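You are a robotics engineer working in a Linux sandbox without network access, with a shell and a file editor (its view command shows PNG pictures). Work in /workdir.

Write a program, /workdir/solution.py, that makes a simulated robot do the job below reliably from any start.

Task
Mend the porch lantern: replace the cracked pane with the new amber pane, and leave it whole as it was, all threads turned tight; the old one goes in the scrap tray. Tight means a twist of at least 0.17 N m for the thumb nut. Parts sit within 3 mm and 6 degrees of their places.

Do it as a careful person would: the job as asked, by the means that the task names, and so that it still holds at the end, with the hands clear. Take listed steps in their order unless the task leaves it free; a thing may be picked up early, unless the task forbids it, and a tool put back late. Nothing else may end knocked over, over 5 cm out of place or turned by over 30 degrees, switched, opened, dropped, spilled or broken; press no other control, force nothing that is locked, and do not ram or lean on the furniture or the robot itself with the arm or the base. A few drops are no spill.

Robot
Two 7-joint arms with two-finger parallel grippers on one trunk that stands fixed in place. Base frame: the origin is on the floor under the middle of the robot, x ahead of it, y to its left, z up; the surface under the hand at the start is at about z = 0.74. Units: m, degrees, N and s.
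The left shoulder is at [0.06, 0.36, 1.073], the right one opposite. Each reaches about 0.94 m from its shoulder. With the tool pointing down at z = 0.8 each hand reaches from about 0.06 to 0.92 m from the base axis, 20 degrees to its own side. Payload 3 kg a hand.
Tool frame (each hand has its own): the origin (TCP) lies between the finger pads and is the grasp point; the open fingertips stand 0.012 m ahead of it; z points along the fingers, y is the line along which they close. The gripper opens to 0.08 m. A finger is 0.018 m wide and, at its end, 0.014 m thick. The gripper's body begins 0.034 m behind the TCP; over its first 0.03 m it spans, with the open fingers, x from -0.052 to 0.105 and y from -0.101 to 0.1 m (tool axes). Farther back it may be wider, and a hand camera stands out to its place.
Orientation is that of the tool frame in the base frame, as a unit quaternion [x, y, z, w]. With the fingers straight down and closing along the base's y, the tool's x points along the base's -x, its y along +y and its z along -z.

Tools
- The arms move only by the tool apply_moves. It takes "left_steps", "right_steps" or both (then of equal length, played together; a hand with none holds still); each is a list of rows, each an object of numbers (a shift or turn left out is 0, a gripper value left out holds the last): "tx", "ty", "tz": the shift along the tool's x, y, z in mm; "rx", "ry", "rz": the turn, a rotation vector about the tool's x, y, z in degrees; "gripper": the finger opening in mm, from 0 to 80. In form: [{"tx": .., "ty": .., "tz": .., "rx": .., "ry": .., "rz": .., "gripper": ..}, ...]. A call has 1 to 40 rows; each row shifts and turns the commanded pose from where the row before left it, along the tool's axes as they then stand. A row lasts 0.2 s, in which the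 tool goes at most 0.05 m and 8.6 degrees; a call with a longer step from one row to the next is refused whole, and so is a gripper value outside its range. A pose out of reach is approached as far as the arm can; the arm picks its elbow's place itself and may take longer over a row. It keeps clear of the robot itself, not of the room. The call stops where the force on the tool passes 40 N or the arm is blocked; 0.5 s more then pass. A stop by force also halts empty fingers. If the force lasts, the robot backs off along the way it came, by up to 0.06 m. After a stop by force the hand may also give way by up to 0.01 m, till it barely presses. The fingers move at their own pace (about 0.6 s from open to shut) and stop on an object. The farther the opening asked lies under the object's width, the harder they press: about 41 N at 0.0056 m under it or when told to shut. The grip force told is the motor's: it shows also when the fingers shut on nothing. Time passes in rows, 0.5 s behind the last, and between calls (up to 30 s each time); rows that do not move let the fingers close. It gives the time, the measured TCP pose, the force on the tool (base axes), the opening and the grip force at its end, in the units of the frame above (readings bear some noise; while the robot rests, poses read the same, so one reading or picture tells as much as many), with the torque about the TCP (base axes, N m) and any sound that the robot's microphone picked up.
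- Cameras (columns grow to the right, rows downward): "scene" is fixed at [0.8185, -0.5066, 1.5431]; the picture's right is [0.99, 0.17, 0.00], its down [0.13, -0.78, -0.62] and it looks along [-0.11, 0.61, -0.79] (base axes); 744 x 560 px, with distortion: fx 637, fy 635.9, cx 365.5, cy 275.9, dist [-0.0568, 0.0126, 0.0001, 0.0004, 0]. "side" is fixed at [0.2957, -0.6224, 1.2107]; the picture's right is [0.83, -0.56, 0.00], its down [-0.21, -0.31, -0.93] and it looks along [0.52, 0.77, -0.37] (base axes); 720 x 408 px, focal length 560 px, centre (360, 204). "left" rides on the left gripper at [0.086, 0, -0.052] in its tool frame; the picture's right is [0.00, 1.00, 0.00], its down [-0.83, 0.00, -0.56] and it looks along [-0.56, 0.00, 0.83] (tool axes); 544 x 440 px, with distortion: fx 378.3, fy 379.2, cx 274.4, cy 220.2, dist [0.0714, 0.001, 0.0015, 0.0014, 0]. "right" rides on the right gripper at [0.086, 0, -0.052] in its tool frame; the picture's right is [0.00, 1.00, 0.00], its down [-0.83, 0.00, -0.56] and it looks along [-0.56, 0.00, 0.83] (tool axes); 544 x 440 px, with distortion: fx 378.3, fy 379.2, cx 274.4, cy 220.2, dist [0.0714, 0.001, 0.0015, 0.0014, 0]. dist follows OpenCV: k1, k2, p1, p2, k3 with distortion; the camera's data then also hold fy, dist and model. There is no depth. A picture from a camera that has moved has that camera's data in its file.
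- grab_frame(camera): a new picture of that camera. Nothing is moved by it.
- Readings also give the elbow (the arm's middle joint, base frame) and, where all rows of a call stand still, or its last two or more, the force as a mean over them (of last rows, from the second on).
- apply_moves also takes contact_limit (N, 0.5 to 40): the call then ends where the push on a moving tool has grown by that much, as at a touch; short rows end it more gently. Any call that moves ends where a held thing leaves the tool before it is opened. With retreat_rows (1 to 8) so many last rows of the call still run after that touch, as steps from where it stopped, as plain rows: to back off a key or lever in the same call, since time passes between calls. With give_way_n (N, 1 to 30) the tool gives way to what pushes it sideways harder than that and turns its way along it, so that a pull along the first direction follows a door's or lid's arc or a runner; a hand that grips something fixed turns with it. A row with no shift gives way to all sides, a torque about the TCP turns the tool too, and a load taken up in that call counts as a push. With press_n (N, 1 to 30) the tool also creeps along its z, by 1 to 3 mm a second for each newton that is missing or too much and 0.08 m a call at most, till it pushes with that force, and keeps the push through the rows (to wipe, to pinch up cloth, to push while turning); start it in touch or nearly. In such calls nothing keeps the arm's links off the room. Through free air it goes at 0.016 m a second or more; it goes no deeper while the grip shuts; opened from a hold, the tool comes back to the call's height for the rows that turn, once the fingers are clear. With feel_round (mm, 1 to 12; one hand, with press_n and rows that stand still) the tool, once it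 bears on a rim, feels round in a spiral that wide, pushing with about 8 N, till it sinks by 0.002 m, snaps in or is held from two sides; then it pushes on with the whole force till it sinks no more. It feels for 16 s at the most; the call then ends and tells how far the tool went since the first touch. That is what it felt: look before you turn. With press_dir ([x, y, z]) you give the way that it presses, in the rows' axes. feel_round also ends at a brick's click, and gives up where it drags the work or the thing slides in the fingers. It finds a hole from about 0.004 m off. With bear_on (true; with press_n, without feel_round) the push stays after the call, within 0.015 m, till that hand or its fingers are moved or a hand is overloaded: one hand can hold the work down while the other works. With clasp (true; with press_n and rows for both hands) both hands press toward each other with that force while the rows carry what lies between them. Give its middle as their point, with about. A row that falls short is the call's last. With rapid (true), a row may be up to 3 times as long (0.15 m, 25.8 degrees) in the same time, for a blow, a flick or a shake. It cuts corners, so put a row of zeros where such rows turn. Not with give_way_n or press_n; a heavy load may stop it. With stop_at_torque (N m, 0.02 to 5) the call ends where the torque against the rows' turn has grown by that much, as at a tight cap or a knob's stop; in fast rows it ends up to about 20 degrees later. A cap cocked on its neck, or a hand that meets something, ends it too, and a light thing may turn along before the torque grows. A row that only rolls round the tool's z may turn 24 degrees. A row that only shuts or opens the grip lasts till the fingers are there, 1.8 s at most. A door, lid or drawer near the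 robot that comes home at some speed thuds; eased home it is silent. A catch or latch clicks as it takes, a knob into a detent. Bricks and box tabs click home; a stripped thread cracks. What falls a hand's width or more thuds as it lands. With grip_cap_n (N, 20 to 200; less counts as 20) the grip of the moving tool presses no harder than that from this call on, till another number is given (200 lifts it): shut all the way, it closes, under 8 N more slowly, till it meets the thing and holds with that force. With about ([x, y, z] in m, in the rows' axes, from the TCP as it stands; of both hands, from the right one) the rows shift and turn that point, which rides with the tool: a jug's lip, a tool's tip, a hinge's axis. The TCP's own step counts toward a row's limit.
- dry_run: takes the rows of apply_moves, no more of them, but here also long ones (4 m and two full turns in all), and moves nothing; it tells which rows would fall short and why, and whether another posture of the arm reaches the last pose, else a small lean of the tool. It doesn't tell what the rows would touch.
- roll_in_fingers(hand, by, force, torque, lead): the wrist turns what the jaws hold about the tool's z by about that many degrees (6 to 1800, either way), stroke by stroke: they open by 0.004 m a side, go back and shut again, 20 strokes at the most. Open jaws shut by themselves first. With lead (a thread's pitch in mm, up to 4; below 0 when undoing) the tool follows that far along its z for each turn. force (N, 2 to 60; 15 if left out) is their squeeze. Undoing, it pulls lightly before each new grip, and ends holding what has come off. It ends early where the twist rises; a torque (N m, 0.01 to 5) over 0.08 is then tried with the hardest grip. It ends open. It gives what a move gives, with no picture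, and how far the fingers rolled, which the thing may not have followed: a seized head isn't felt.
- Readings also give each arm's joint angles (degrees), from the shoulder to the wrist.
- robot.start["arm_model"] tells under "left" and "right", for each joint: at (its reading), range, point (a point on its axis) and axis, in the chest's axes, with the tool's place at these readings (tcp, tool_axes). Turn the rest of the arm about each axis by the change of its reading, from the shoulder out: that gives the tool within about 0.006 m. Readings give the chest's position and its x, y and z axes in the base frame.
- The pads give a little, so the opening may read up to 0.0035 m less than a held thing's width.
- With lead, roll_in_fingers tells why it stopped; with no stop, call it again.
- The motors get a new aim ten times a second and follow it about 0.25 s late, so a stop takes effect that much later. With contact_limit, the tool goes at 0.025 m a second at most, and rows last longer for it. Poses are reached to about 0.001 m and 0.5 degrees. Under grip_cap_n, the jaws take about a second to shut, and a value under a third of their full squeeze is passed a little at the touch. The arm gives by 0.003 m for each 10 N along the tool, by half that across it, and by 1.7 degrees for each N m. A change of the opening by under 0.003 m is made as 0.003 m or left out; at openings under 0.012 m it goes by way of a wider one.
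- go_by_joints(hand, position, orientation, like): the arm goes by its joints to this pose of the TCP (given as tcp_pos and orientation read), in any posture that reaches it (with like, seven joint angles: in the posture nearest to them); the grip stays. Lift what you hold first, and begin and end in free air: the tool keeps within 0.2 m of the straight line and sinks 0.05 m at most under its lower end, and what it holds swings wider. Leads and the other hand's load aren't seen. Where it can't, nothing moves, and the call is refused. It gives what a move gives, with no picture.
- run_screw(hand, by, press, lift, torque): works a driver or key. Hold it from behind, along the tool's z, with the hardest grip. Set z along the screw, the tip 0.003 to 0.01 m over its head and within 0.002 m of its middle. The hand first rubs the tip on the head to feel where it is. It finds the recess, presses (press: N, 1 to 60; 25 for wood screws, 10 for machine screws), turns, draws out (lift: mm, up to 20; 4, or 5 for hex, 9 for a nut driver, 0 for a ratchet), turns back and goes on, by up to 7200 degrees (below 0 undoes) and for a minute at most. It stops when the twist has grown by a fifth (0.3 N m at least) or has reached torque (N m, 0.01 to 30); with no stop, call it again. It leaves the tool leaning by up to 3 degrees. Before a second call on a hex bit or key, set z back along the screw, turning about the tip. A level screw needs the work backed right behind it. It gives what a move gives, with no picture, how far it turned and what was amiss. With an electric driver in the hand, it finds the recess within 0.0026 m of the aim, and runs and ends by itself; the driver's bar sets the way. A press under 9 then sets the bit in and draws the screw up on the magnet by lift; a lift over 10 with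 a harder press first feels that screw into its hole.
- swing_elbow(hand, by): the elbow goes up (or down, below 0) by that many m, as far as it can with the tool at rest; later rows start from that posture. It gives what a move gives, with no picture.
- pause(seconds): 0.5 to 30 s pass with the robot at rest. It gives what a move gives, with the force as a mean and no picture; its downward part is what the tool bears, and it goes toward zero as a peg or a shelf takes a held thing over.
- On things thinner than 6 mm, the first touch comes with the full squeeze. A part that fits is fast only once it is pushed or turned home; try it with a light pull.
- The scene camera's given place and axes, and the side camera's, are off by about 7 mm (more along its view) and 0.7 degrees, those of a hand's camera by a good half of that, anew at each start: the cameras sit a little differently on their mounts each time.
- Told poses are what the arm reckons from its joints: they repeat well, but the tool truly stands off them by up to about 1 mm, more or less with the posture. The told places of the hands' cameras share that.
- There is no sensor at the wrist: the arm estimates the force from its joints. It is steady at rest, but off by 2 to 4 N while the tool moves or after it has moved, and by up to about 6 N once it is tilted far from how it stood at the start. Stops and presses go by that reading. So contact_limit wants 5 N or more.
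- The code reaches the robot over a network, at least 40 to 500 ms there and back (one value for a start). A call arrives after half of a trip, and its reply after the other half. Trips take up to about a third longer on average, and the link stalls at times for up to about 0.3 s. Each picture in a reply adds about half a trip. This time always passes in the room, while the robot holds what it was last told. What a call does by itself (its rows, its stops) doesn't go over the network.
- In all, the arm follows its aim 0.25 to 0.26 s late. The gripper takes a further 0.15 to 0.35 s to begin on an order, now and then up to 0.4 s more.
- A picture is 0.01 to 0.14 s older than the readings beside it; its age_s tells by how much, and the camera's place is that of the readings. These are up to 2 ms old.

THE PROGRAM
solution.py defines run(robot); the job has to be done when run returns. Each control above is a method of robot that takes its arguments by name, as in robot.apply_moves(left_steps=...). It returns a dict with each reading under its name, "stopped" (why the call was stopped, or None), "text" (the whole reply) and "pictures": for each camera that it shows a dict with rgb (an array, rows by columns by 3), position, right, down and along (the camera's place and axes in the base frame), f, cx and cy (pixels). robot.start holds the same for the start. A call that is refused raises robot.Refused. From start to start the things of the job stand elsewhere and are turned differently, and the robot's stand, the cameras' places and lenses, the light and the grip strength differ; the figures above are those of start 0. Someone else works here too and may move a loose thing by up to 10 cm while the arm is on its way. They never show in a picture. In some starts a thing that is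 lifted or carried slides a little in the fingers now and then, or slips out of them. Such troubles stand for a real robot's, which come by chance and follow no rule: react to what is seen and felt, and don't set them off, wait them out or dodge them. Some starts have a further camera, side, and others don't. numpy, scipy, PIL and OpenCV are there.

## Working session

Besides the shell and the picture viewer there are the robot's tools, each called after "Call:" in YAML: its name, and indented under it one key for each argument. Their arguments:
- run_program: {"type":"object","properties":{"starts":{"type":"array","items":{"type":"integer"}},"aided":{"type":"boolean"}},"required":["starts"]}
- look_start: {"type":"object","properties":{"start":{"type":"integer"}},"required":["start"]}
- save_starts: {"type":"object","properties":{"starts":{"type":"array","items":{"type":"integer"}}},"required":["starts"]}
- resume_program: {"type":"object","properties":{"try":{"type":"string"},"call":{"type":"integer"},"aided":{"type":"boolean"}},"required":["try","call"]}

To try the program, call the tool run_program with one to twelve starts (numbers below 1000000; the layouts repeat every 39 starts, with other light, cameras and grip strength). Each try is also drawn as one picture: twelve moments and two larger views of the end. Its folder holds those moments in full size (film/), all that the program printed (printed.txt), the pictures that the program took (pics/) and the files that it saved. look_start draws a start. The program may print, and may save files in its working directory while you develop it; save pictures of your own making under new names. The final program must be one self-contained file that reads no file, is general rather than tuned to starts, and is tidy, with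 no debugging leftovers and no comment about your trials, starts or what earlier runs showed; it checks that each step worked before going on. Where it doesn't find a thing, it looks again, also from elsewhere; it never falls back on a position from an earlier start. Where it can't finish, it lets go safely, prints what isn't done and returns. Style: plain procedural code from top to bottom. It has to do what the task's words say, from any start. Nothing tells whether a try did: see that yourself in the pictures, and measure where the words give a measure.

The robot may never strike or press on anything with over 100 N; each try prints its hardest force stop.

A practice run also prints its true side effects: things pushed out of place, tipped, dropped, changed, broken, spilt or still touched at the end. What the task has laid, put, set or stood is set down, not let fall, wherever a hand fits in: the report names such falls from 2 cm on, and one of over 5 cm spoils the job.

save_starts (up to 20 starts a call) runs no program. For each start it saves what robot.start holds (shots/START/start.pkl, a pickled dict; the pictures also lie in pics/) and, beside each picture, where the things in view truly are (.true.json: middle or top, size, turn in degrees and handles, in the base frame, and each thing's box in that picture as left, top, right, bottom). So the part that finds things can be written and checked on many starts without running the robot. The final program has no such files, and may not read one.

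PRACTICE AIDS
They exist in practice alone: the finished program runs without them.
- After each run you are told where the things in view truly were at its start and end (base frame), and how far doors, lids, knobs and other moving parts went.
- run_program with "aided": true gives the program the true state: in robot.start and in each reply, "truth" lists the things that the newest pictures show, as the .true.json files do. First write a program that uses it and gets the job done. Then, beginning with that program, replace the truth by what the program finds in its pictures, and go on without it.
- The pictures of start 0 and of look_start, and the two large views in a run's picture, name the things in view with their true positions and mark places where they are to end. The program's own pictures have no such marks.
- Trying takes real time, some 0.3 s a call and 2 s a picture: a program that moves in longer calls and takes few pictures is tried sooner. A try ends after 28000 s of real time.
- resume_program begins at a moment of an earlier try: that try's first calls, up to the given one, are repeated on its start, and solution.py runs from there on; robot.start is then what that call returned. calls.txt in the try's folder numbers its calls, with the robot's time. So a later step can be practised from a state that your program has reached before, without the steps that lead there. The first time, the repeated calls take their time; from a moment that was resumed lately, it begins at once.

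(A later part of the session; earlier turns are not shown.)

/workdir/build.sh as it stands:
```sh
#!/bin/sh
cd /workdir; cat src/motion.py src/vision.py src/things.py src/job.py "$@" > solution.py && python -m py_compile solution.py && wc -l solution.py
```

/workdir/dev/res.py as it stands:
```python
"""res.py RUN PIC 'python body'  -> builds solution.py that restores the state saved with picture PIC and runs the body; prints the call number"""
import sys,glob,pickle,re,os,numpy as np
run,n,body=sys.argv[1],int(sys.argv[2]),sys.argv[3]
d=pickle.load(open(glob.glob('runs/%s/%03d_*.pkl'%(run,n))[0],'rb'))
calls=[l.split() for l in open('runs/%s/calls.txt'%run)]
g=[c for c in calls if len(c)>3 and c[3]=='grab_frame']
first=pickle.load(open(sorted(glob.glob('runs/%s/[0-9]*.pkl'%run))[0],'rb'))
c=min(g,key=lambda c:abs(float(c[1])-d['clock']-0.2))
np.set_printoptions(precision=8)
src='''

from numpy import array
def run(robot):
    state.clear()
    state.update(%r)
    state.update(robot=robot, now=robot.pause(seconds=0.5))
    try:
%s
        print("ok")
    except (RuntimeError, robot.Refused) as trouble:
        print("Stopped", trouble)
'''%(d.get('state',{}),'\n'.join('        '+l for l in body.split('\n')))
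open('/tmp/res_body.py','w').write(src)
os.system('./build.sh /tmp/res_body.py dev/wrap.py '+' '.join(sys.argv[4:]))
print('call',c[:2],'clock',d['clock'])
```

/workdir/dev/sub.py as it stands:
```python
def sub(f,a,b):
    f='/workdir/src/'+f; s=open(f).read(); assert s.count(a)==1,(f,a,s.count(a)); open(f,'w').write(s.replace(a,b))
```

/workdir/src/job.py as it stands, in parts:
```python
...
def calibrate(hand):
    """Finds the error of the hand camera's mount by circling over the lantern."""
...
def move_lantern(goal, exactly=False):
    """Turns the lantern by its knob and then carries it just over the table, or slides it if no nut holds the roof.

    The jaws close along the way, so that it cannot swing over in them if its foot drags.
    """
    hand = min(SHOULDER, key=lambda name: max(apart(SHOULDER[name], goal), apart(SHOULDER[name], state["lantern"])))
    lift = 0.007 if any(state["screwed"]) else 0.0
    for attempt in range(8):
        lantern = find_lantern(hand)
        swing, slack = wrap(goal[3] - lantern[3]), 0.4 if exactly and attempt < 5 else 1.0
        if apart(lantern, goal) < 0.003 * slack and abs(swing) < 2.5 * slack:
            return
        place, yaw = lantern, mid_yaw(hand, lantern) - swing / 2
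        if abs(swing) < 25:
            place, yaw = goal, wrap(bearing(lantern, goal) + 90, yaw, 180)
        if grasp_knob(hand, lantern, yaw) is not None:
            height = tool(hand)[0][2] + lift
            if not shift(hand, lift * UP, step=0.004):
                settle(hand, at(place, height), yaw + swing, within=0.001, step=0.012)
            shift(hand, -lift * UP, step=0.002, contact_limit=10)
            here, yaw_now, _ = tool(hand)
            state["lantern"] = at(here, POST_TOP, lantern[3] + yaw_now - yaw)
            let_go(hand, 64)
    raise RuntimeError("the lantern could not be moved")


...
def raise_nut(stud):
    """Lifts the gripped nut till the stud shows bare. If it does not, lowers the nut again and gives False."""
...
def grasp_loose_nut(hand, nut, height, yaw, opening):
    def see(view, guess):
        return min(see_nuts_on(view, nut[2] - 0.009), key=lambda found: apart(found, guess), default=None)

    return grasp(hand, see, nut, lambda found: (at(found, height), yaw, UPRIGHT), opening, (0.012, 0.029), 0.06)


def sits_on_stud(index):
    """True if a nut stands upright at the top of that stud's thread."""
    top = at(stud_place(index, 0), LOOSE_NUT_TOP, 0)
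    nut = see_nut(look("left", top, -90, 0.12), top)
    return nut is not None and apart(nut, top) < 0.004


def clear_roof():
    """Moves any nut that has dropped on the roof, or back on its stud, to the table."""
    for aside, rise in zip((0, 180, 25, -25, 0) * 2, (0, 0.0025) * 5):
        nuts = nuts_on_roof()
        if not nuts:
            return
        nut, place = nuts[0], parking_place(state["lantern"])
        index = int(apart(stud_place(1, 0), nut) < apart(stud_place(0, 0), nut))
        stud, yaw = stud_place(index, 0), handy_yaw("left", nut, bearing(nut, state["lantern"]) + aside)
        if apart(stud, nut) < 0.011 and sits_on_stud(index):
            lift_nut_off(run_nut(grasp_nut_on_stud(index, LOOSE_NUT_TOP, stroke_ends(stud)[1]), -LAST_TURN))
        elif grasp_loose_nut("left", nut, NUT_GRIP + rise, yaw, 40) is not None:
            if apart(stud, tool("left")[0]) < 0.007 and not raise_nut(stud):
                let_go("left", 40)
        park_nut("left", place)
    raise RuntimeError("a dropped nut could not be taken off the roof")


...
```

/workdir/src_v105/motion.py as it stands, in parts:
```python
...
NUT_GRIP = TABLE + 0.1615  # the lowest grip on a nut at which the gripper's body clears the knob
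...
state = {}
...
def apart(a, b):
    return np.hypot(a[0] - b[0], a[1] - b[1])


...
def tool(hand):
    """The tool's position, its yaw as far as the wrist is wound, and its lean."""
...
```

View /workdir/v/a.png

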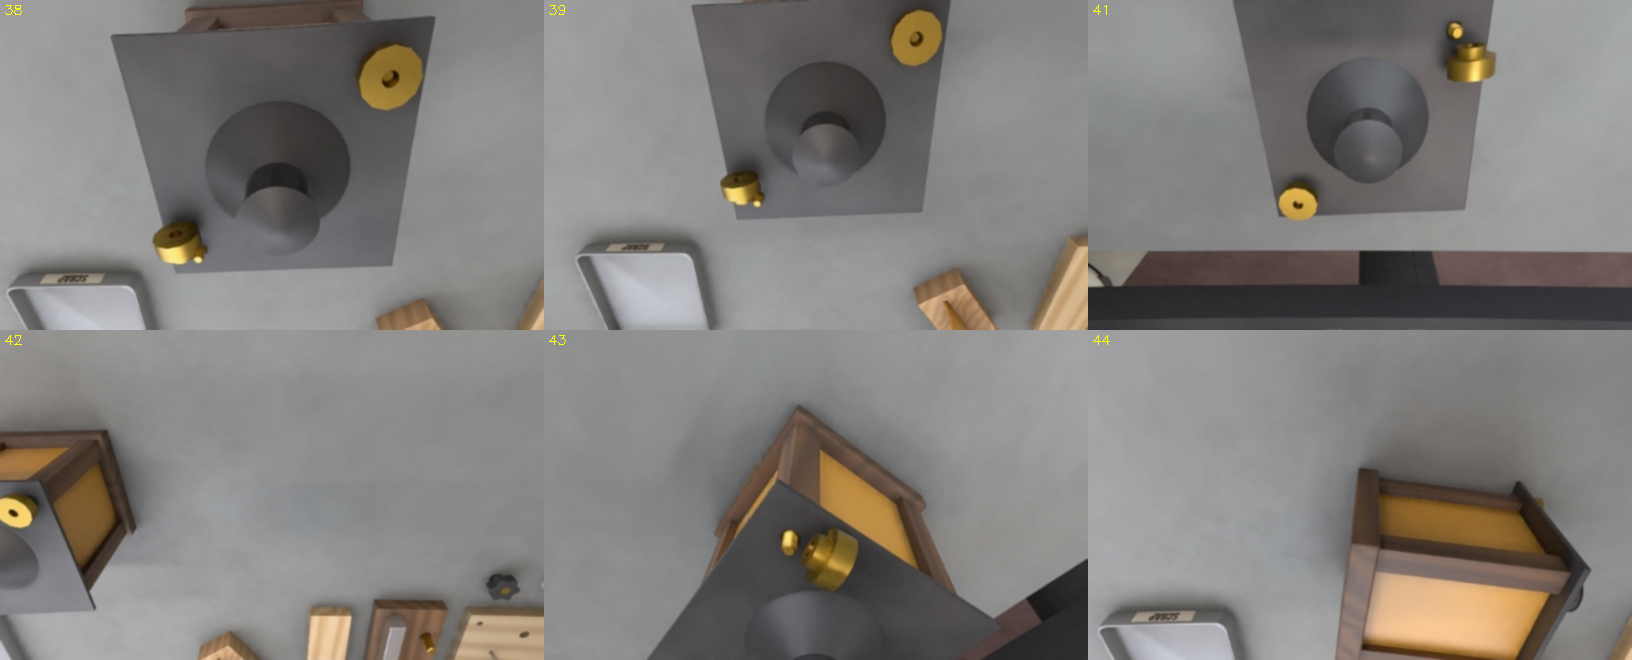

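View /workdir/runs/107_start264/film.png

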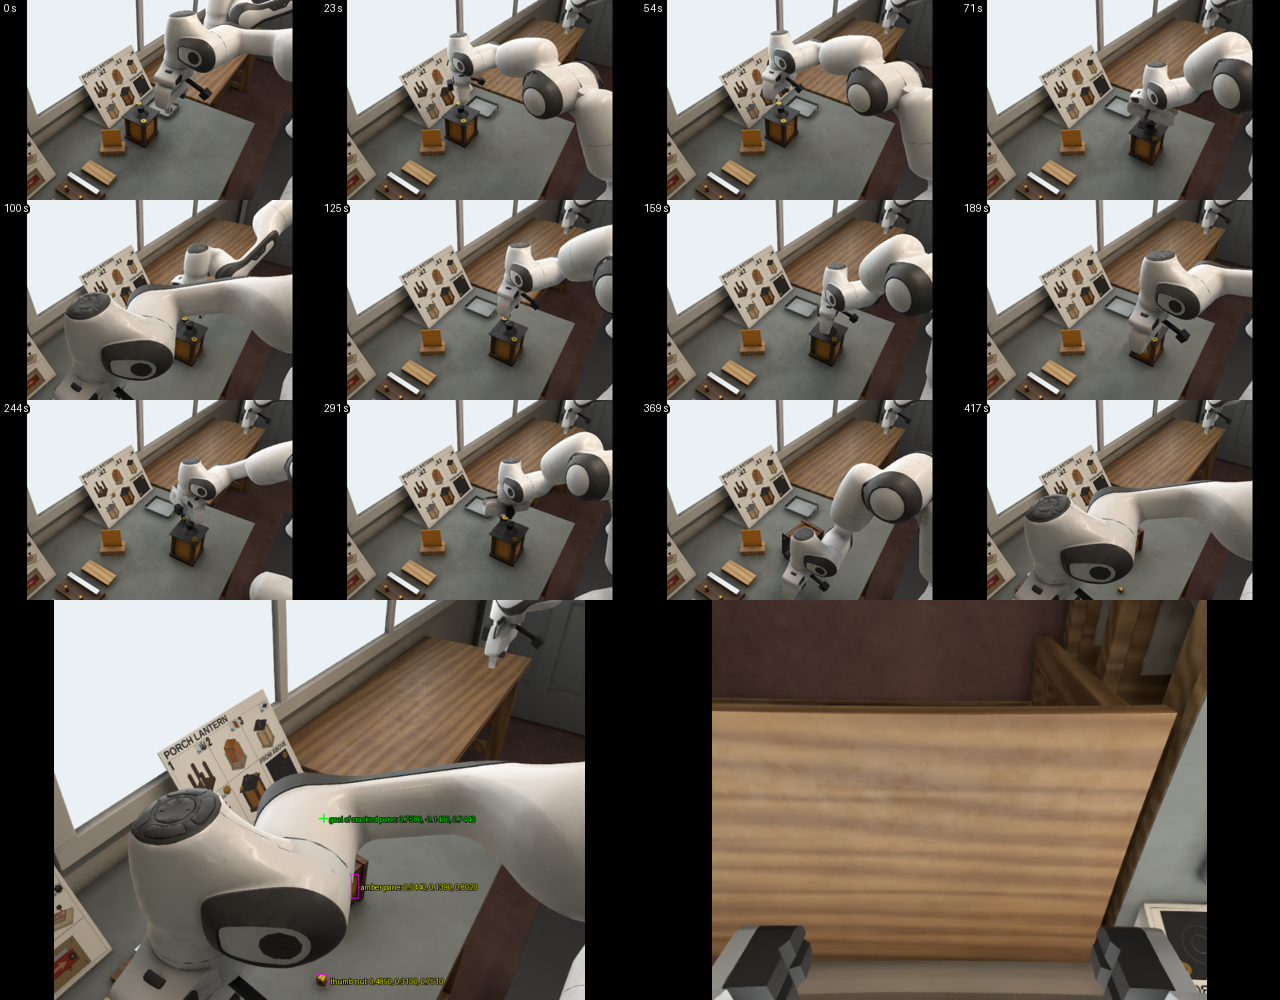

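```bash
cd /workdir && python dev/res.py 107_start264 43 'h="left"; state["shut"][h]=True
def snap():
    for c in ("scene","left"): robot.grab_frame(camera=c)
    print(np.round(tool(h)[0],4), round(tool(h)[1]), reading(h,"gripper_width"), reading(h,"wrist_force"), reading(h,"ft_torque"))
snap(); here,yaw,_=tool(h)
move(h,at(here,OVER_LANTERN),yaw,step=0.03); snap(); here,yaw,_=tool(h)
for k in (0.15,0.3,0.5,0.75,1):
    move(h,here+k*(array([0.4826,0.31,OVER_LANTERN])-here),yaw*(1-k),step=0.03); snap()'
```

```text
1769 solution.py
call ['170', '344.3'] clock 344.0
```

Call:
resume_program:
  try: "runs/107_start264"
  call: 177

```text
start 264: the program ran to its end; ended at 371 s after 21 calls; force stops 0; side effects: lantern frame tipped; lantern frame was pushed out of place; lantern nut0 is still touched; picture: runs/108_start264/film.png
truly, at the start (base frame, m): amber pane middle [0.785, 0.244, 0.807], turned 36.0 degrees; amber pane middle [0.728, 0.049, 0.817], turned 0.0 degrees; amber pane middle [0.728, 0.141, 0.817], turned -180.0 degrees; lantern roof middle [0.728, 0.095, 0.905], turned -90.0 degrees; thumb nut middle [0.682, 0.141, 0.889], turned -90.0 degrees; thumb nut middle [0.774, 0.049, 0.889], turned -90.0 degrees; cracked pane middle [0.682, 0.095, 0.817], turned -90.0 degrees; scrap tray top [0.758, -0.14, 0.744], turned -90.0 degrees
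truly, at the end (base frame, m): amber pane middle [0.785, 0.244, 0.807], turned 36.0 degrees; amber pane middle [0.539, 0.143, 0.802], turned -80.0 degrees; amber pane middle [0.585, 0.139, 0.848], turned -4.0 degrees; lantern roof middle [0.59, 0.227, 0.805], turned 86.0 degrees; thumb nut middle [0.486, 0.311, 0.95], turned 178.0 degrees; thumb nut middle [0.544, 0.215, 0.758], turned 93.0 degrees; cracked pane middle [0.63, 0.137, 0.802], turned 101.0 degrees; scrap tray top [0.758, -0.14, 0.744], turned -90.0 degrees; lantern frame middle [0.584, 0.137, 0.802], turned 99.0 degrees; pine blank middle [0.748, 0.383, 0.749], turned 0.0 degrees; aluminum fence middle [0.748, 0.467, 0.766], turned 0.0 degrees; stop peg middle [0.708, 0.518, 0.767], turned -90.0 degrees; pane stand middle [0.783, 0.247, 0.755], turned 36.0 degrees; peg holder middle [0.748, 0.49, 0.75], turned -90.0 degrees; stop peg middle [0.788, 0.518, 0.767], turned -90.0 degrees
[0.5212 0.0216 0.9021] -231 0.0138 [2.4, 1.6, 1.6] [0.04, 0.2, 0.07]
[0.5203 0.021  0.9598] -231 0.0138 [0.0, -0.7, -2.4] [0.04, 0.12, -0.38]
[0.5148 0.0647 0.961 ] -197 0.0138 [1.6, -1.9, 3.2] [0.21, 0.1, 0.05]
[0.5084 0.1077 0.9584] -162 0.0138 [1.1, -1.9, 0.1] [0.4, 0.21, -0.02]
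[0.5015 0.1655 0.9591] -116 0.0138 [0.7, 0.3, 0.6] [-0.07, 0.06, -0.14]
[0.4923 0.2372 0.961 ] -58 0.0138 [-0.1, -1.2, -0.2] [0.06, -0.09, -0.01]
[0.4824 0.3109 0.9599] 0 0.0138 [0.4, -1.3, 0.8] [0.14, 0.03, 0.06]
ok
clock 370.4 pics 0 cpu 0
```

```bash
cd /workdir && ls runs/108_start264/pics | grep png | tr '\n' ' '; cat > /tmp/b.py <<'E'
import cv2,numpy as np,glob
S=sorted(glob.glob('runs/108_start264/pics/*_scene.png'))[-7:]; Lf=sorted(glob.glob('runs/108_start264/pics/*_left.png'))[-7:]
a=[cv2.resize(cv2.imread(f)[200:520,200:560],(400,356)) for f in S[:4]]; b=[cv2.resize(cv2.imread(f),(400,324)) for f in Lf[:4]]
cv2.imwrite('v/a.png',np.vstack([np.hstack(a),np.hstack(b)]))
E
python /tmp/b.py
```

```text
214_scene.png 215_left.png 217_scene.png 218_left.png 220_scene.png 221_left.png 223_scene.png 224_left.png 226_scene.png 227_left.png 229_scene.png 230_left.png 232_scene.png 233_left.png 
```

View /workdir/v/a.png

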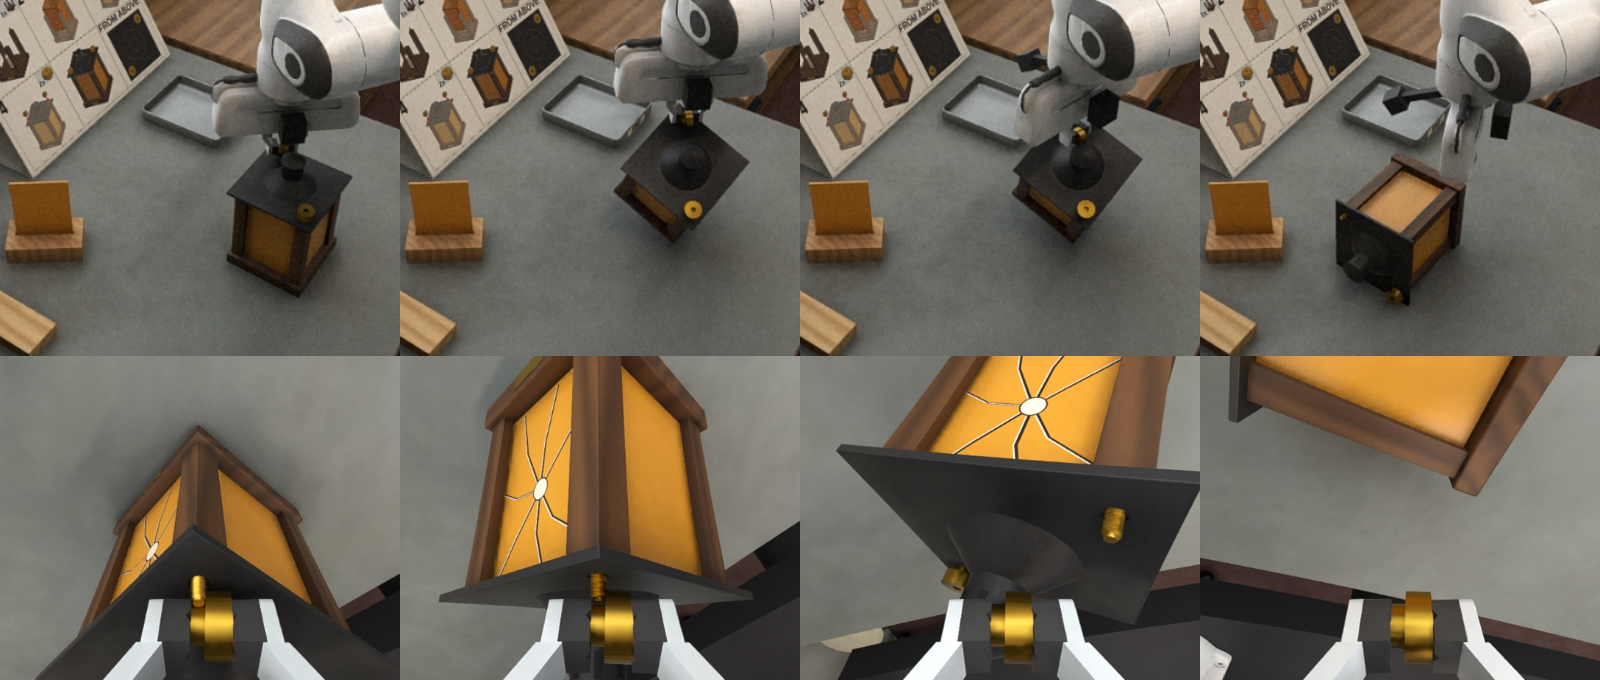

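```bash
cd /workdir && cat > /tmp/c.py <<'E'
exec(open('dev/sub.py').read())
sub('job.py','''    """Moves any nut that has dropped on the roof, or back on its stud, to the table."""
    for aside, rise in zip((0, 180, 25, -25, 0) * 2, (0, 0.0025) * 5):
''','''    """Moves any nut that has dropped on the roof, or back on its stud, to the table.

    Beside a bare stud the first grip is a high one, and the stud has to stay behind, or the lantern would hang on it.
    """
    for attempt, aside in enumerate((0, 180, 25, -25, 0) * 2):
''')
sub('job.py','''        if apart(stud, nut) < 0.011 and sits_on_stud(index):
''','''        by_stud = apart(stud, nut) < 0.027 and not state["screwed"][index]
        if apart(stud, nut) < 0.011 and sits_on_stud(index):
''')
sub('job.py','''        elif grasp_loose_nut("left", nut, NUT_GRIP + rise, yaw, 40) is not None:
            if apart(stud, tool("left")[0]) < 0.007 and not raise_nut(stud):
''','''        elif grasp_loose_nut("left", nut, NUT_GRIP + 0.003 * ((attempt + by_stud) % 2), yaw, 40) is not None:
            if by_stud and not raise_nut(stud):
''')
sub('job.py','''    lift = 0.007 if any(state["screwed"]) else 0.0
''','''    lift = 0.007 if any(state["screwed"]) else 0.0
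    if hand not in state["mounts"]:
        calibrate(hand)
''')
E
python /tmp/c.py && python dev/res.py 107_start264 38 'clear_roof(); print(find_lantern("left"), state["nut"])'; grep -n "screwed" /tmp/res_body.py | grep -o "'screwed': [^]]*]"
```

```text
1768 solution.py
call ['160', '321.4'] clock 321.2
'screwed': [False, True]
```

Call:
resume_program:
  try: "runs/107_start264"
  call: 160

```text
start 264: the program ran to its end; ended at 395 s after 35 calls; force stops 0; side effects: lantern frame was pushed out of place; picture: runs/109_start264/film.png
truly, at the start (base frame, m): amber pane middle [0.785, 0.244, 0.807], turned 36.0 degrees; amber pane middle [0.728, 0.049, 0.817], turned 0.0 degrees; amber pane middle [0.728, 0.141, 0.817], turned -180.0 degrees; lantern roof middle [0.728, 0.095, 0.905], turned -90.0 degrees; thumb nut middle [0.682, 0.141, 0.889], turned -90.0 degrees; thumb nut middle [0.774, 0.049, 0.889], turned -90.0 degrees; cracked pane middle [0.682, 0.095, 0.817], turned -90.0 degrees; scrap tray top [0.758, -0.14, 0.744], turned -90.0 degrees
truly, at the end (base frame, m): amber pane middle [0.785, 0.244, 0.807], turned 36.0 degrees; amber pane middle [0.486, 0.119, 0.817], turned -177.0 degrees; amber pane middle [0.442, 0.071, 0.817], turned -87.0 degrees; lantern roof middle [0.488, 0.073, 0.905], turned 93.0 degrees; thumb nut middle [0.479, 0.312, 0.751], turned -179.0 degrees; thumb nut middle [0.44, 0.117, 0.889], turned 93.0 degrees; cracked pane middle [0.534, 0.076, 0.817], turned 93.0 degrees; scrap tray top [0.758, -0.14, 0.744], turned -90.0 degrees; lantern frame middle [0.488, 0.073, 0.815], turned 93.0 degrees; pane stand middle [0.783, 0.247, 0.755], turned 36.0 degrees; scrap tray middle [0.758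, -0.14, 0.752], turned -90.0 degrees
[ 4.87547008e-01  7.26815432e-02  8.78000000e-01 -1.77484057e+02] [0.4825 0.311 ]
ok
clock 394.7 pics 12 cpu 2
```

```bash
cd /workdir; cut -c1-150 runs/109_start264/log.txt | grep -v straighten | head -40
```

```text
> clear_roof t323
 see_roof #1 [0.4878 0.0725 0.8781 -177.4] q0.91
 see_nuts_on #2 ([0.5247 0.0207 0.8910],[0.4395 0.1173 0.8910])
 see_nuts_on #3 ([0.5238 0.0195 0.8910],[0.4385 0.1164 0.8910])
 see_nuts_on #4 ([0.4394 0.1169 0.8910],[0.5222 0.0197 0.8910])
 free_place #5 [0.4826 0.3100]
 see_nuts_on #6 ([0.5209 0.0217 0.8910])
 grasp ok t352 [0.5219 0.0220 0.9043] w0.0138
 see_stud #7 [0.5366 0.0280 0.8910]
  ! t373 l [0.4826 0.3114 0.7637] y0 w0.0134 the force on the tool changed by as much as was aske
 set_down #7 True
 see_roof #8 [0.4877 0.0727 0.8781 -177.4] q0.95
 see_nuts_on #9 ([0.4396 0.1173 0.8910])
 see_nuts_on #10 ([0.4387 0.1167 0.8910])
 see_nuts_on #11 ([0.4391 0.1170 0.8910])
see_roof #12 [0.4875 0.0727 0.8780 -177.5] q0.92
```

```bash
cd /workdir && rm -rf src_v110; cp -r src src_v110; ./build.sh && python - <<'E'
import ast,re
s=open('/workdir/solution.py').read()
t=ast.parse(s)
names=[n.name for n in t.body if isinstance(n,ast.FunctionDef)]
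for n in t.body:
    if isinstance(n,ast.Assign):
        for x in ast.walk(n.targets[0]):
            if isinstance(x,ast.Name): names.append(x.id)
print([n for n in names if len(re.findall(r'\b'+n+r'\b',s))<2], max(map(len,s.split('\n'))), 'pickle' in s, 'open(' in s)
E
md5sum solution.py; cp solution.py /tmp/clean_v110.py
```

```text
1691 solution.py
['run'] 132 False False
cdf98a6f5774c82ab4139afb456d5154  solution.py
```

Call:
run_program:
  starts: [271,272,273,274,275,276,277,278,279,280,281,282]

```text
start 271: the program ran to its end; ended at 1408 s after 774 calls; force stops 0; side effects: none; picture: runs/110_start271/film.png
truly, at the start (base frame, m): amber pane middle [0.728, 0.198, 0.807], turned 19.0 degrees; amber pane middle [0.678, -0.001, 0.817], turned 0.0 degrees; amber pane middle [0.678, 0.091, 0.817], turned -180.0 degrees; lantern roof middle [0.678, 0.045, 0.905], turned -90.0 degrees; thumb nut middle [0.632, 0.091, 0.889], turned -90.0 degrees; thumb nut middle [0.724, -0.001, 0.889], turned -90.0 degrees; cracked pane middle [0.632, 0.045, 0.817], turned -90.0 degrees; scrap tray top [0.708, -0.19, 0.744], turned -90.0 degrees; pine blank middle [0.698, 0.333, 0.749], turned 0.0 degrees; pane stand middle [0.727, 0.201, 0.755], turned 19.0 degrees; aluminum fence middle [0.698, 0.417, 0.766], turned 0.0 degrees; lantern frame middle [0.678, 0.045, 0.815], turned -90.0 degrees; stop peg middle [0.658, 0.468, 0.767], turned -90.0 degrees; peg holder middle [0.698, 0.44, 0.75], turned -90.0 degrees; scrap tray middle [0.708, -0.19, 0.752], turned -90.0 degrees; stop peg middle [0.738, 0.468, 0.767], turned -90.0 degrees
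truly, at the end (base frame, m): amber pane middle [0.632, 0.045, 0.817], turned 90.0 degrees; lantern roof middle [0.679, 0.045, 0.905], turned -90.0 degrees; thumb nut middle [0.633, 0.091, 0.889], turned 104.0 degrees; thumb nut middle [0.724, -0.001, 0.889], turned 43.0 degrees; cracked pane middle [0.725, -0.193, 0.745], turned 90.0 degrees; scrap tray top [0.708, -0.19, 0.744], turned -90.0 degrees; star knob middle [0.57, 0.545, 0.752], turned 90.0 degrees; stop peg middle [0.658, 0.468, 0.767], turned -90.0 degrees
The lantern is mended.

start 272: the program ran to its end; ended at 1261 s after 727 calls; force stops 0; side effects: none; picture: runs/110_start272/film.png
truly, at the start (base frame, m): amber pane middle [0.832, 0.153, 0.807], turned 16.0 degrees; amber pane middle [0.728, -0.051, 0.817], turned 0.0 degrees; amber pane middle [0.728, 0.041, 0.817], turned -180.0 degrees; lantern roof middle [0.728, -0.005, 0.905], turned -90.0 degrees; thumb nut middle [0.682, 0.041, 0.889], turned -90.0 degrees; thumb nut middle [0.774, -0.051, 0.889], turned -90.0 degrees; cracked pane middle [0.682, -0.005, 0.817], turned -90.0 degrees; scrap tray top [0.758, -0.24, 0.744], turned -90.0 degrees; aluminum fence middle [0.748, 0.367, 0.766], turned 0.0 degrees; stop peg middle [0.708, 0.418, 0.767], turned -90.0 degrees; pine blank middle [0.748, 0.283, 0.749], turned 0.0 degrees; scrap tray middle [0.758, -0.24, 0.752], turned -90.0 degrees; peg holder middle [0.748, 0.39, 0.75], turned -90.0 degrees; star knob middle [0.62, 0.495, 0.752], turned 90.0 degrees; stop peg middle [0.788, 0.418, 0.767], turned -90.0 degrees; pane stand middle [0.831, 0.156, 0.755], turned 16.0 degrees
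truly, at the end (base frame, m): amber pane middle [0.683, -0.006, 0.817], turned 90.0 degrees; amber pane middle [0.729, -0.051, 0.817], turned 0.0 degrees; lantern roof middle [0.729, -0.005, 0.905], turned -90.0 degrees; thumb nut middle [0.682, 0.04, 0.889], turned 103.0 degrees; thumb nut middle [0.775, -0.051, 0.889], turned 44.0 degrees; cracked pane middle [0.775, -0.241, 0.745], turned 90.0 degrees; scrap tray top [0.758, -0.24, 0.744], turned -90.0 degrees; star knob middle [0.62, 0.495, 0.752], turned 90.0 degrees
The lantern is mended.

start 273: the program ran to its end; ended at 1196 s after 715 calls; force stops 0; side effects: none; picture: runs/110_start273/film.png
truly, at the start (base frame, m): amber pane middle [0.752, 0.181, 0.807], turned 36.0 degrees; amber pane middle [0.728, -0.001, 0.817], turned 0.0 degrees; amber pane middle [0.728, 0.091, 0.817], turned -180.0 degrees; lantern roof middle [0.728, 0.045, 0.905], turned -90.0 degrees; thumb nut middle [0.682, 0.091, 0.889], turned -90.0 degrees; thumb nut middle [0.774, -0.001, 0.889], turned -90.0 degrees; cracked pane middle [0.682, 0.045, 0.817], turned -90.0 degrees; scrap tray top [0.768, -0.101, 0.744], turned 95.0 degrees; aluminum fence middle [0.748, 0.417, 0.766], turned 0.0 degrees; pine blank middle [0.748, 0.333, 0.749], turned 0.0 degrees; stop peg middle [0.708, 0.468, 0.767], turned -90.0 degrees; pane stand middle [0.75, 0.184, 0.755], turned 36.0 degrees; peg holder middle [0.748, 0.44, 0.75], turned -90.0 degrees; star knob middle [0.62, 0.545, 0.752], turned 90.0 degrees; stop peg middle [0.788, 0.468, 0.767], turned -90.0 degrees; lantern frame middle [0.728, 0.045, 0.815], turned -90.0 degrees
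truly, at the end (base frame, m): amber pane middle [0.682, 0.045, 0.817], turned 90.0 degrees; amber pane middle [0.727, -0.002, 0.817], turned 0.0 degrees; lantern roof middle [0.728, 0.044, 0.905], turned -90.0 degrees; thumb nut middle [0.681, 0.091, 0.889], turned 123.0 degrees; thumb nut middle [0.773, -0.001, 0.889], turned 43.0 degrees; cracked pane middle [0.785, -0.098, 0.745], turned 95.0 degrees; scrap tray top [0.768, -0.101, 0.744], turned 95.0 degrees; star knob middle [0.62, 0.545, 0.752], turned 90.0 degrees
The lantern is mended.

start 274: the program ran to its end; ended at 1436 s after 802 calls; force stops 0; side effects: none; picture: runs/110_start274/film.png
truly, at the start (base frame, m): amber pane middle [0.634, 0.169, 0.807], turned -22.0 degrees; amber pane middle [0.678, -0.001, 0.817], turned 0.0 degrees; amber pane middle [0.724, 0.045, 0.817], turned 90.0 degrees; amber pane middle [0.678, 0.091, 0.817], turned -180.0 degrees; lantern roof middle [0.678, 0.045, 0.905], turned -90.0 degrees; thumb nut middle [0.632, 0.091, 0.889], turned -90.0 degrees; thumb nut middle [0.724, -0.001, 0.889], turned -90.0 degrees; cracked pane middle [0.632, 0.045, 0.817], turned -90.0 degrees; scrap tray top [0.708, -0.19, 0.744], turned -90.0 degrees; scrap tray middle [0.708, -0.19, 0.752], turned -90.0 degrees; pane stand middle [0.635, 0.172, 0.755], turned -22.0 degrees; lantern frame middle [0.678, 0.045, 0.815], turned -90.0 degrees; pine blank middle [0.698, 0.333, 0.749], turned 0.0 degrees
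truly, at the end (base frame, m): amber pane middle [0.632, 0.045, 0.817], turned 90.0 degrees; amber pane middle [0.679, 0.0, 0.817], turned 0.0 degrees; amber pane middle [0.724, 0.046, 0.817], turned 90.0 degrees; lantern roof middle [0.678, 0.046, 0.905], turned -90.0 degrees; thumb nut middle [0.632, 0.092, 0.889], turned 94.0 degrees; thumb nut middle [0.724, 0.0, 0.889], turned 45.0 degrees; cracked pane middle [0.725, -0.19, 0.745], turned 90.0 degrees; scrap tray top [0.709, -0.19, 0.744], turned -90.0 degrees; star knob middle [0.57, 0.545, 0.752], turned 90.0 degrees; stop peg middle [0.658, 0.468, 0.767], turned -90.0 degrees
A part has slipped out of the left hand.
The lantern is mended.

start 275: the program ran to its end; ended at 1230 s after 717 calls; force stops 0; side effects: none; picture: runs/110_start275/film.png
truly, at the start (base frame, m): amber pane middle [0.672, 0.105, 0.807], turned 5.0 degrees; amber pane middle [0.778, -0.101, 0.817], turned 0.0 degrees; amber pane middle [0.778, -0.009, 0.817], turned -180.0 degrees; lantern roof middle [0.778, -0.055, 0.905], turned -90.0 degrees; thumb nut middle [0.732, -0.009, 0.889], turned -90.0 degrees; thumb nut middle [0.824, -0.101, 0.889], turned -90.0 degrees; cracked pane middle [0.732, -0.055, 0.817], turned -90.0 degrees; scrap tray top [0.808, -0.29, 0.744], turned -90.0 degrees; pane stand middle [0.672, 0.108, 0.755], turned 5.0 degrees; aluminum fence middle [0.798, 0.317, 0.766], turned 0.0 degrees; pine blank middle [0.798, 0.233, 0.749], turned 0.0 degrees; stop peg middle [0.758, 0.368, 0.767], turned -90.0 degrees; peg holder middle [0.798, 0.34, 0.75], turned -90.0 degrees; stop peg middle [0.838, 0.368, 0.767], turned -90.0 degrees; lantern frame middle [0.778, -0.055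, 0.815], turned -90.0 degrees; star knob middle [0.67, 0.445, 0.752], turned 90.0 degrees
truly, at the end (base frame, m): amber pane middle [0.731, -0.055, 0.817], turned 90.0 degrees; amber pane middle [0.778, -0.101, 0.817], turned 0.0 degrees; lantern roof middle [0.778, -0.055, 0.905], turned -90.0 degrees; thumb nut middle [0.732, -0.009, 0.889], turned 119.0 degrees; thumb nut middle [0.824, -0.101, 0.889], turned 44.0 degrees; cracked pane middle [0.825, -0.288, 0.745], turned 90.0 degrees; scrap tray top [0.808, -0.29, 0.744], turned -90.0 degrees
The lantern is mended.

start 276: the program ran to its end; ended at 1293 s after 756 calls; force stops 0; side effects: none; picture: runs/110_start276/film.png
truly, at the start (base frame, m): amber pane middle [0.722, 0.175, 0.807], turned 35.0 degrees; amber pane middle [0.678, -0.001, 0.817], turned 0.0 degrees; amber pane middle [0.678, 0.091, 0.817], turned -180.0 degrees; lantern roof middle [0.678, 0.045, 0.905], turned -90.0 degrees; thumb nut middle [0.632, 0.091, 0.889], turned -90.0 degrees; thumb nut middle [0.724, -0.001, 0.889], turned -90.0 degrees; cracked pane middle [0.632, 0.045, 0.817], turned -90.0 degrees; scrap tray top [0.708, -0.19, 0.744], turned -90.0 degrees; pane stand middle [0.72, 0.178, 0.755], turned 35.0 degrees; lantern frame middle [0.678, 0.045, 0.815], turned -90.0 degrees; pine blank middle [0.698, 0.333, 0.749], turned 0.0 degrees; aluminum fence middle [0.698, 0.417, 0.766], turned 0.0 degrees; stop peg middle [0.658, 0.468, 0.767], turned -90.0 degrees; peg holder middle [0.698, 0.44, 0.75], turned -90.0 degrees; scrap tray middle [0.708, -0.19, 0.752], turned -90.0 degrees; stop peg middle [0.738, 0.468, 0.767], turned -90.0 degrees
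truly, at the end (base frame, m): amber pane middle [0.633, 0.045, 0.817], turned 90.0 degrees; amber pane middle [0.678, -0.001, 0.817], turned 0.0 degrees; lantern roof middle [0.679, 0.044, 0.905], turned -90.0 degrees; thumb nut middle [0.633, 0.091, 0.889], turned 85.0 degrees; thumb nut middle [0.725, -0.001, 0.889], turned 36.0 degrees; cracked pane middle [0.725, -0.191, 0.745], turned 90.0 degrees; scrap tray top [0.708, -0.19, 0.744], turned -90.0 degrees
The lantern is mended.

start 277: the program ran to its end; ended at 1470 s after 737 calls; force stops 0; side effects: none; picture: runs/110_start277/film.png
truly, at the start (base frame, m): amber pane middle [0.705, 0.166, 0.807], turned 18.0 degrees; amber pane middle [0.728, -0.001, 0.817], turned 0.0 degrees; amber pane middle [0.774, 0.045, 0.817], turned 90.0 degrees; amber pane middle [0.728, 0.091, 0.817], turned -180.0 degrees; lantern roof middle [0.728, 0.045, 0.905], turned -90.0 degrees; thumb nut middle [0.682, 0.091, 0.889], turned -90.0 degrees; thumb nut middle [0.774, -0.001, 0.889], turned -90.0 degrees; cracked pane middle [0.682, 0.045, 0.817], turned -90.0 degrees; scrap tray top [0.758, -0.19, 0.744], turned -90.0 degrees; aluminum fence middle [0.748, 0.417, 0.766], turned 0.0 degrees; stop peg middle [0.708, 0.468, 0.767], turned -90.0 degrees; pine blank middle [0.748, 0.333, 0.749], turned 0.0 degrees; pane stand middle [0.704, 0.169, 0.755], turned 18.0 degrees; peg holder middle [0.748, 0.44, 0.75], turned -90.0 degrees; star knob middle [0.62, 0.545, 0.752], turned 90.0 degrees; stop peg middle [0.788, 0.468, 0.767], turned -90.0 degrees
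truly, at the end (base frame, m): amber pane middle [0.682, 0.045, 0.817], turned 90.0 degrees; amber pane middle [0.728, -0.002, 0.817], turned 0.0 degrees; amber pane middle [0.775, 0.044, 0.817], turned 90.0 degrees; amber pane middle [0.728, 0.091, 0.817], turned 180.0 degrees; lantern roof middle [0.728, 0.045, 0.905], turned -90.0 degrees; thumb nut middle [0.682, 0.091, 0.889], turned 94.0 degrees; thumb nut middle [0.774, -0.002, 0.889], turned 48.0 degrees; cracked pane middle [0.775, -0.192, 0.745], turned 90.0 degrees; scrap tray top [0.758, -0.19, 0.744], turned -90.0 degrees; star knob middle [0.62, 0.545, 0.752], turned 90.0 degrees
The lantern is mended.

start 278: the program ran to its end; ended at 1344 s after 779 calls; force stops 0; side effects: none; picture: runs/110_start278/film.png
truly, at the start (base frame, m): amber pane middle [0.755, 0.154, 0.807], turned 2.0 degrees; amber pane middle [0.678, -0.001, 0.817], turned 0.0 degrees; amber pane middle [0.724, 0.045, 0.817], turned 90.0 degrees; amber pane middle [0.678, 0.091, 0.817], turned -180.0 degrees; lantern roof middle [0.678, 0.045, 0.905], turned -90.0 degrees; thumb nut middle [0.632, 0.091, 0.889], turned -90.0 degrees; thumb nut middle [0.724, -0.001, 0.889], turned -90.0 degrees; cracked pane middle [0.632, 0.045, 0.817], turned -90.0 degrees; scrap tray top [0.708, -0.19, 0.744], turned -90.0 degrees; lantern frame middle [0.678, 0.045, 0.815], turned -90.0 degrees; pine blank middle [0.698, 0.333, 0.749], turned 0.0 degrees; pane stand middle [0.755, 0.157, 0.755], turned 2.0 degrees; scrap tray middle [0.708, -0.19, 0.752], turned -90.0 degrees
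truly, at the end (base frame, m): amber pane middle [0.633, 0.045, 0.817], turned 90.0 degrees; amber pane middle [0.679, -0.002, 0.817], turned 0.0 degrees; amber pane middle [0.725, 0.045, 0.817], turned 90.0 degrees; amber pane middle [0.679, 0.091, 0.817], turned 180.0 degrees; lantern roof middle [0.679, 0.045, 0.905], turned -90.0 degrees; thumb nut middle [0.633, 0.091, 0.889], turned 97.0 degrees; thumb nut middle [0.725, -0.002, 0.889], turned -6.0 degrees; cracked pane middle [0.725, -0.191, 0.745], turned 90.0 degrees; scrap tray top [0.708, -0.19, 0.744], turned -90.0 degrees; star knob middle [0.57, 0.545, 0.752], turned 90.0 degrees
The lantern is mended.

start 279: the program ran to its end; ended at 1421 s after 791 calls; force stops 0; side effects: none; picture: runs/110_start279/film.png
truly, at the start (base frame, m): amber pane middle [0.831, 0.262, 0.807], turned 2.0 degrees; amber pane middle [0.778, 0.049, 0.817], turned 0.0 degrees; amber pane middle [0.824, 0.095, 0.817], turned 90.0 degrees; amber pane middle [0.778, 0.141, 0.817], turned -180.0 degrees; lantern roof middle [0.778, 0.095, 0.905], turned -90.0 degrees; thumb nut middle [0.732, 0.141, 0.889], turned -90.0 degrees; thumb nut middle [0.824, 0.049, 0.889], turned -90.0 degrees; cracked pane middle [0.732, 0.095, 0.817], turned -90.0 degrees; scrap tray top [0.808, -0.14, 0.744], turned -90.0 degrees; lantern frame middle [0.778, 0.095, 0.815], turned -90.0 degrees
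truly, at the end (base frame, m): amber pane middle [0.732, 0.095, 0.817], turned 90.0 degrees; amber pane middle [0.777, 0.049, 0.817], turned 0.0 degrees; amber pane middle [0.824, 0.096, 0.817], turned 90.0 degrees; lantern roof middle [0.778, 0.096, 0.905], turned -90.0 degrees; thumb nut middle [0.731, 0.142, 0.889], turned 78.0 degrees; thumb nut middle [0.823, 0.05, 0.889], turned 43.0 degrees; cracked pane middle [0.825, -0.14, 0.745], turned 90.0 degrees; scrap tray top [0.808, -0.14, 0.744], turned -90.0 degrees; star knob middle [0.67, 0.595, 0.752], turned 90.0 degrees
The lantern is mended.

start 280: the program ran to its end; ended at 1248 s after 767 calls; force stops 0; side effects: none; picture: runs/110_start280/film.png
truly, at the start (base frame, m): amber pane middle [0.766, 0.241, 0.807], turned 3.0 degrees; amber pane middle [0.678, -0.001, 0.817], turned 0.0 degrees; amber pane middle [0.678, 0.091, 0.817], turned -180.0 degrees; lantern roof middle [0.678, 0.045, 0.905], turned -90.0 degrees; thumb nut middle [0.632, 0.091, 0.889], turned -90.0 degrees; thumb nut middle [0.724, -0.001, 0.889], turned -90.0 degrees; cracked pane middle [0.632, 0.045, 0.817], turned -90.0 degrees; scrap tray top [0.708, -0.19, 0.744], turned -90.0 degrees; scrap tray middle [0.708, -0.19, 0.752], turned -90.0 degrees; lantern frame middle [0.678, 0.045, 0.815], turned -90.0 degrees; pine blank middle [0.698, 0.333, 0.749], turned 0.0 degrees; aluminum fence middle [0.698, 0.417, 0.766], turned 0.0 degrees; pane stand middle [0.766, 0.244, 0.755], turned 3.0 degrees; stop peg middle [0.658, 0.468, 0.767], turned -90.0 degrees; peg holder middle [0.698, 0.44, 0.75], turned -90.0 degrees
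truly, at the end (base frame, m): amber pane middle [0.632, 0.046, 0.817], turned 90.0 degrees; amber pane middle [0.678, 0.092, 0.817], turned -180.0 degrees; lantern roof middle [0.679, 0.046, 0.905], turned -90.0 degrees; thumb nut middle [0.632, 0.092, 0.889], turned 102.0 degrees; thumb nut middle [0.724, 0.0, 0.889], turned 41.0 degrees; cracked pane middle [0.725, -0.191, 0.745], turned 90.0 degrees; scrap tray top [0.708, -0.19, 0.744], turned -90.0 degrees
The lantern is mended.

start 281: the program ran to its end; ended at 1413 s after 799 calls; force stops 0; side effects: none; picture: runs/110_start281/film.png
truly, at the start (base frame, m): amber pane middle [0.652, 0.191, 0.807], turned -16.0 degrees; amber pane middle [0.678, -0.051, 0.817], turned 0.0 degrees; amber pane middle [0.678, 0.041, 0.817], turned -180.0 degrees; lantern roof middle [0.678, -0.005, 0.905], turned -90.0 degrees; thumb nut middle [0.632, 0.041, 0.889], turned -90.0 degrees; thumb nut middle [0.724, -0.051, 0.889], turned -90.0 degrees; cracked pane middle [0.632, -0.005, 0.817], turned -90.0 degrees; scrap tray top [0.708, -0.24, 0.744], turned -90.0 degrees; pane stand middle [0.653, 0.194, 0.755], turned -16.0 degrees; lantern frame middle [0.678, -0.005, 0.815], turned -90.0 degrees; scrap tray middle [0.708, -0.24, 0.752], turned -90.0 degrees; pine blank middle [0.698, 0.283, 0.749], turned 0.0 degrees; aluminum fence middle [0.698, 0.367, 0.766], turned 0.0 degrees
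truly, at the end (base frame, m): amber pane middle [0.632, -0.007, 0.817], turned 90.0 degrees; amber pane middle [0.677, 0.041, 0.817], turned -180.0 degrees; lantern roof middle [0.678, -0.005, 0.905], turned -90.0 degrees; thumb nut middle [0.632, 0.04, 0.889], turned 116.0 degrees; thumb nut middle [0.724, -0.052, 0.889], turned 38.0 degrees; cracked pane middle [0.725, -0.245, 0.745], turned 91.0 degrees; scrap tray top [0.708, -0.242, 0.744], turned -89.0 degrees
A part has slipped out of the right hand.
The lantern is mended.

start 282: the program ran to its end; ended at 1571 s after 770 calls; force stops 0; side effects: none; picture: runs/110_start282/film.png
truly, at the start (base frame, m): amber pane middle [0.727, 0.18, 0.807], turned 26.0 degrees; amber pane middle [0.678, -0.001, 0.817], turned 0.0 degrees; amber pane middle [0.678, 0.091, 0.817], turned -180.0 degrees; lantern roof middle [0.678, 0.045, 0.905], turned -90.0 degrees; thumb nut middle [0.632, 0.091, 0.889], turned -90.0 degrees; thumb nut middle [0.724, -0.001, 0.889], turned -90.0 degrees; cracked pane middle [0.632, 0.045, 0.817], turned -90.0 degrees; scrap tray top [0.708, -0.19, 0.744], turned -90.0 degrees; scrap tray middle [0.708, -0.19, 0.752], turned -90.0 degrees; pane stand middle [0.725, 0.182, 0.755], turned 26.0 degrees; pine blank middle [0.698, 0.333, 0.749], turned 0.0 degrees; aluminum fence middle [0.698, 0.417, 0.766], turned 0.0 degrees; lantern frame middle [0.678, 0.045, 0.815], turned -90.0 degrees
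truly, at the end (base frame, m): amber pane middle [0.632, 0.045, 0.817], turned 90.0 degrees; amber pane middle [0.679, -0.001, 0.817], turned 0.0 degrees; lantern roof middle [0.679, 0.045, 0.905], turned -90.0 degrees; thumb nut middle [0.633, 0.091, 0.889], turned 96.0 degrees; thumb nut middle [0.725, -0.001, 0.889], turned 42.0 degrees; cracked pane middle [0.725, -0.189, 0.745], turned 90.0 degrees; scrap tray top [0.708, -0.19, 0.744], turned -90.0 degrees; star knob middle [0.57, 0.545, 0.752], turned 90.0 degrees
The lantern is mended.
```

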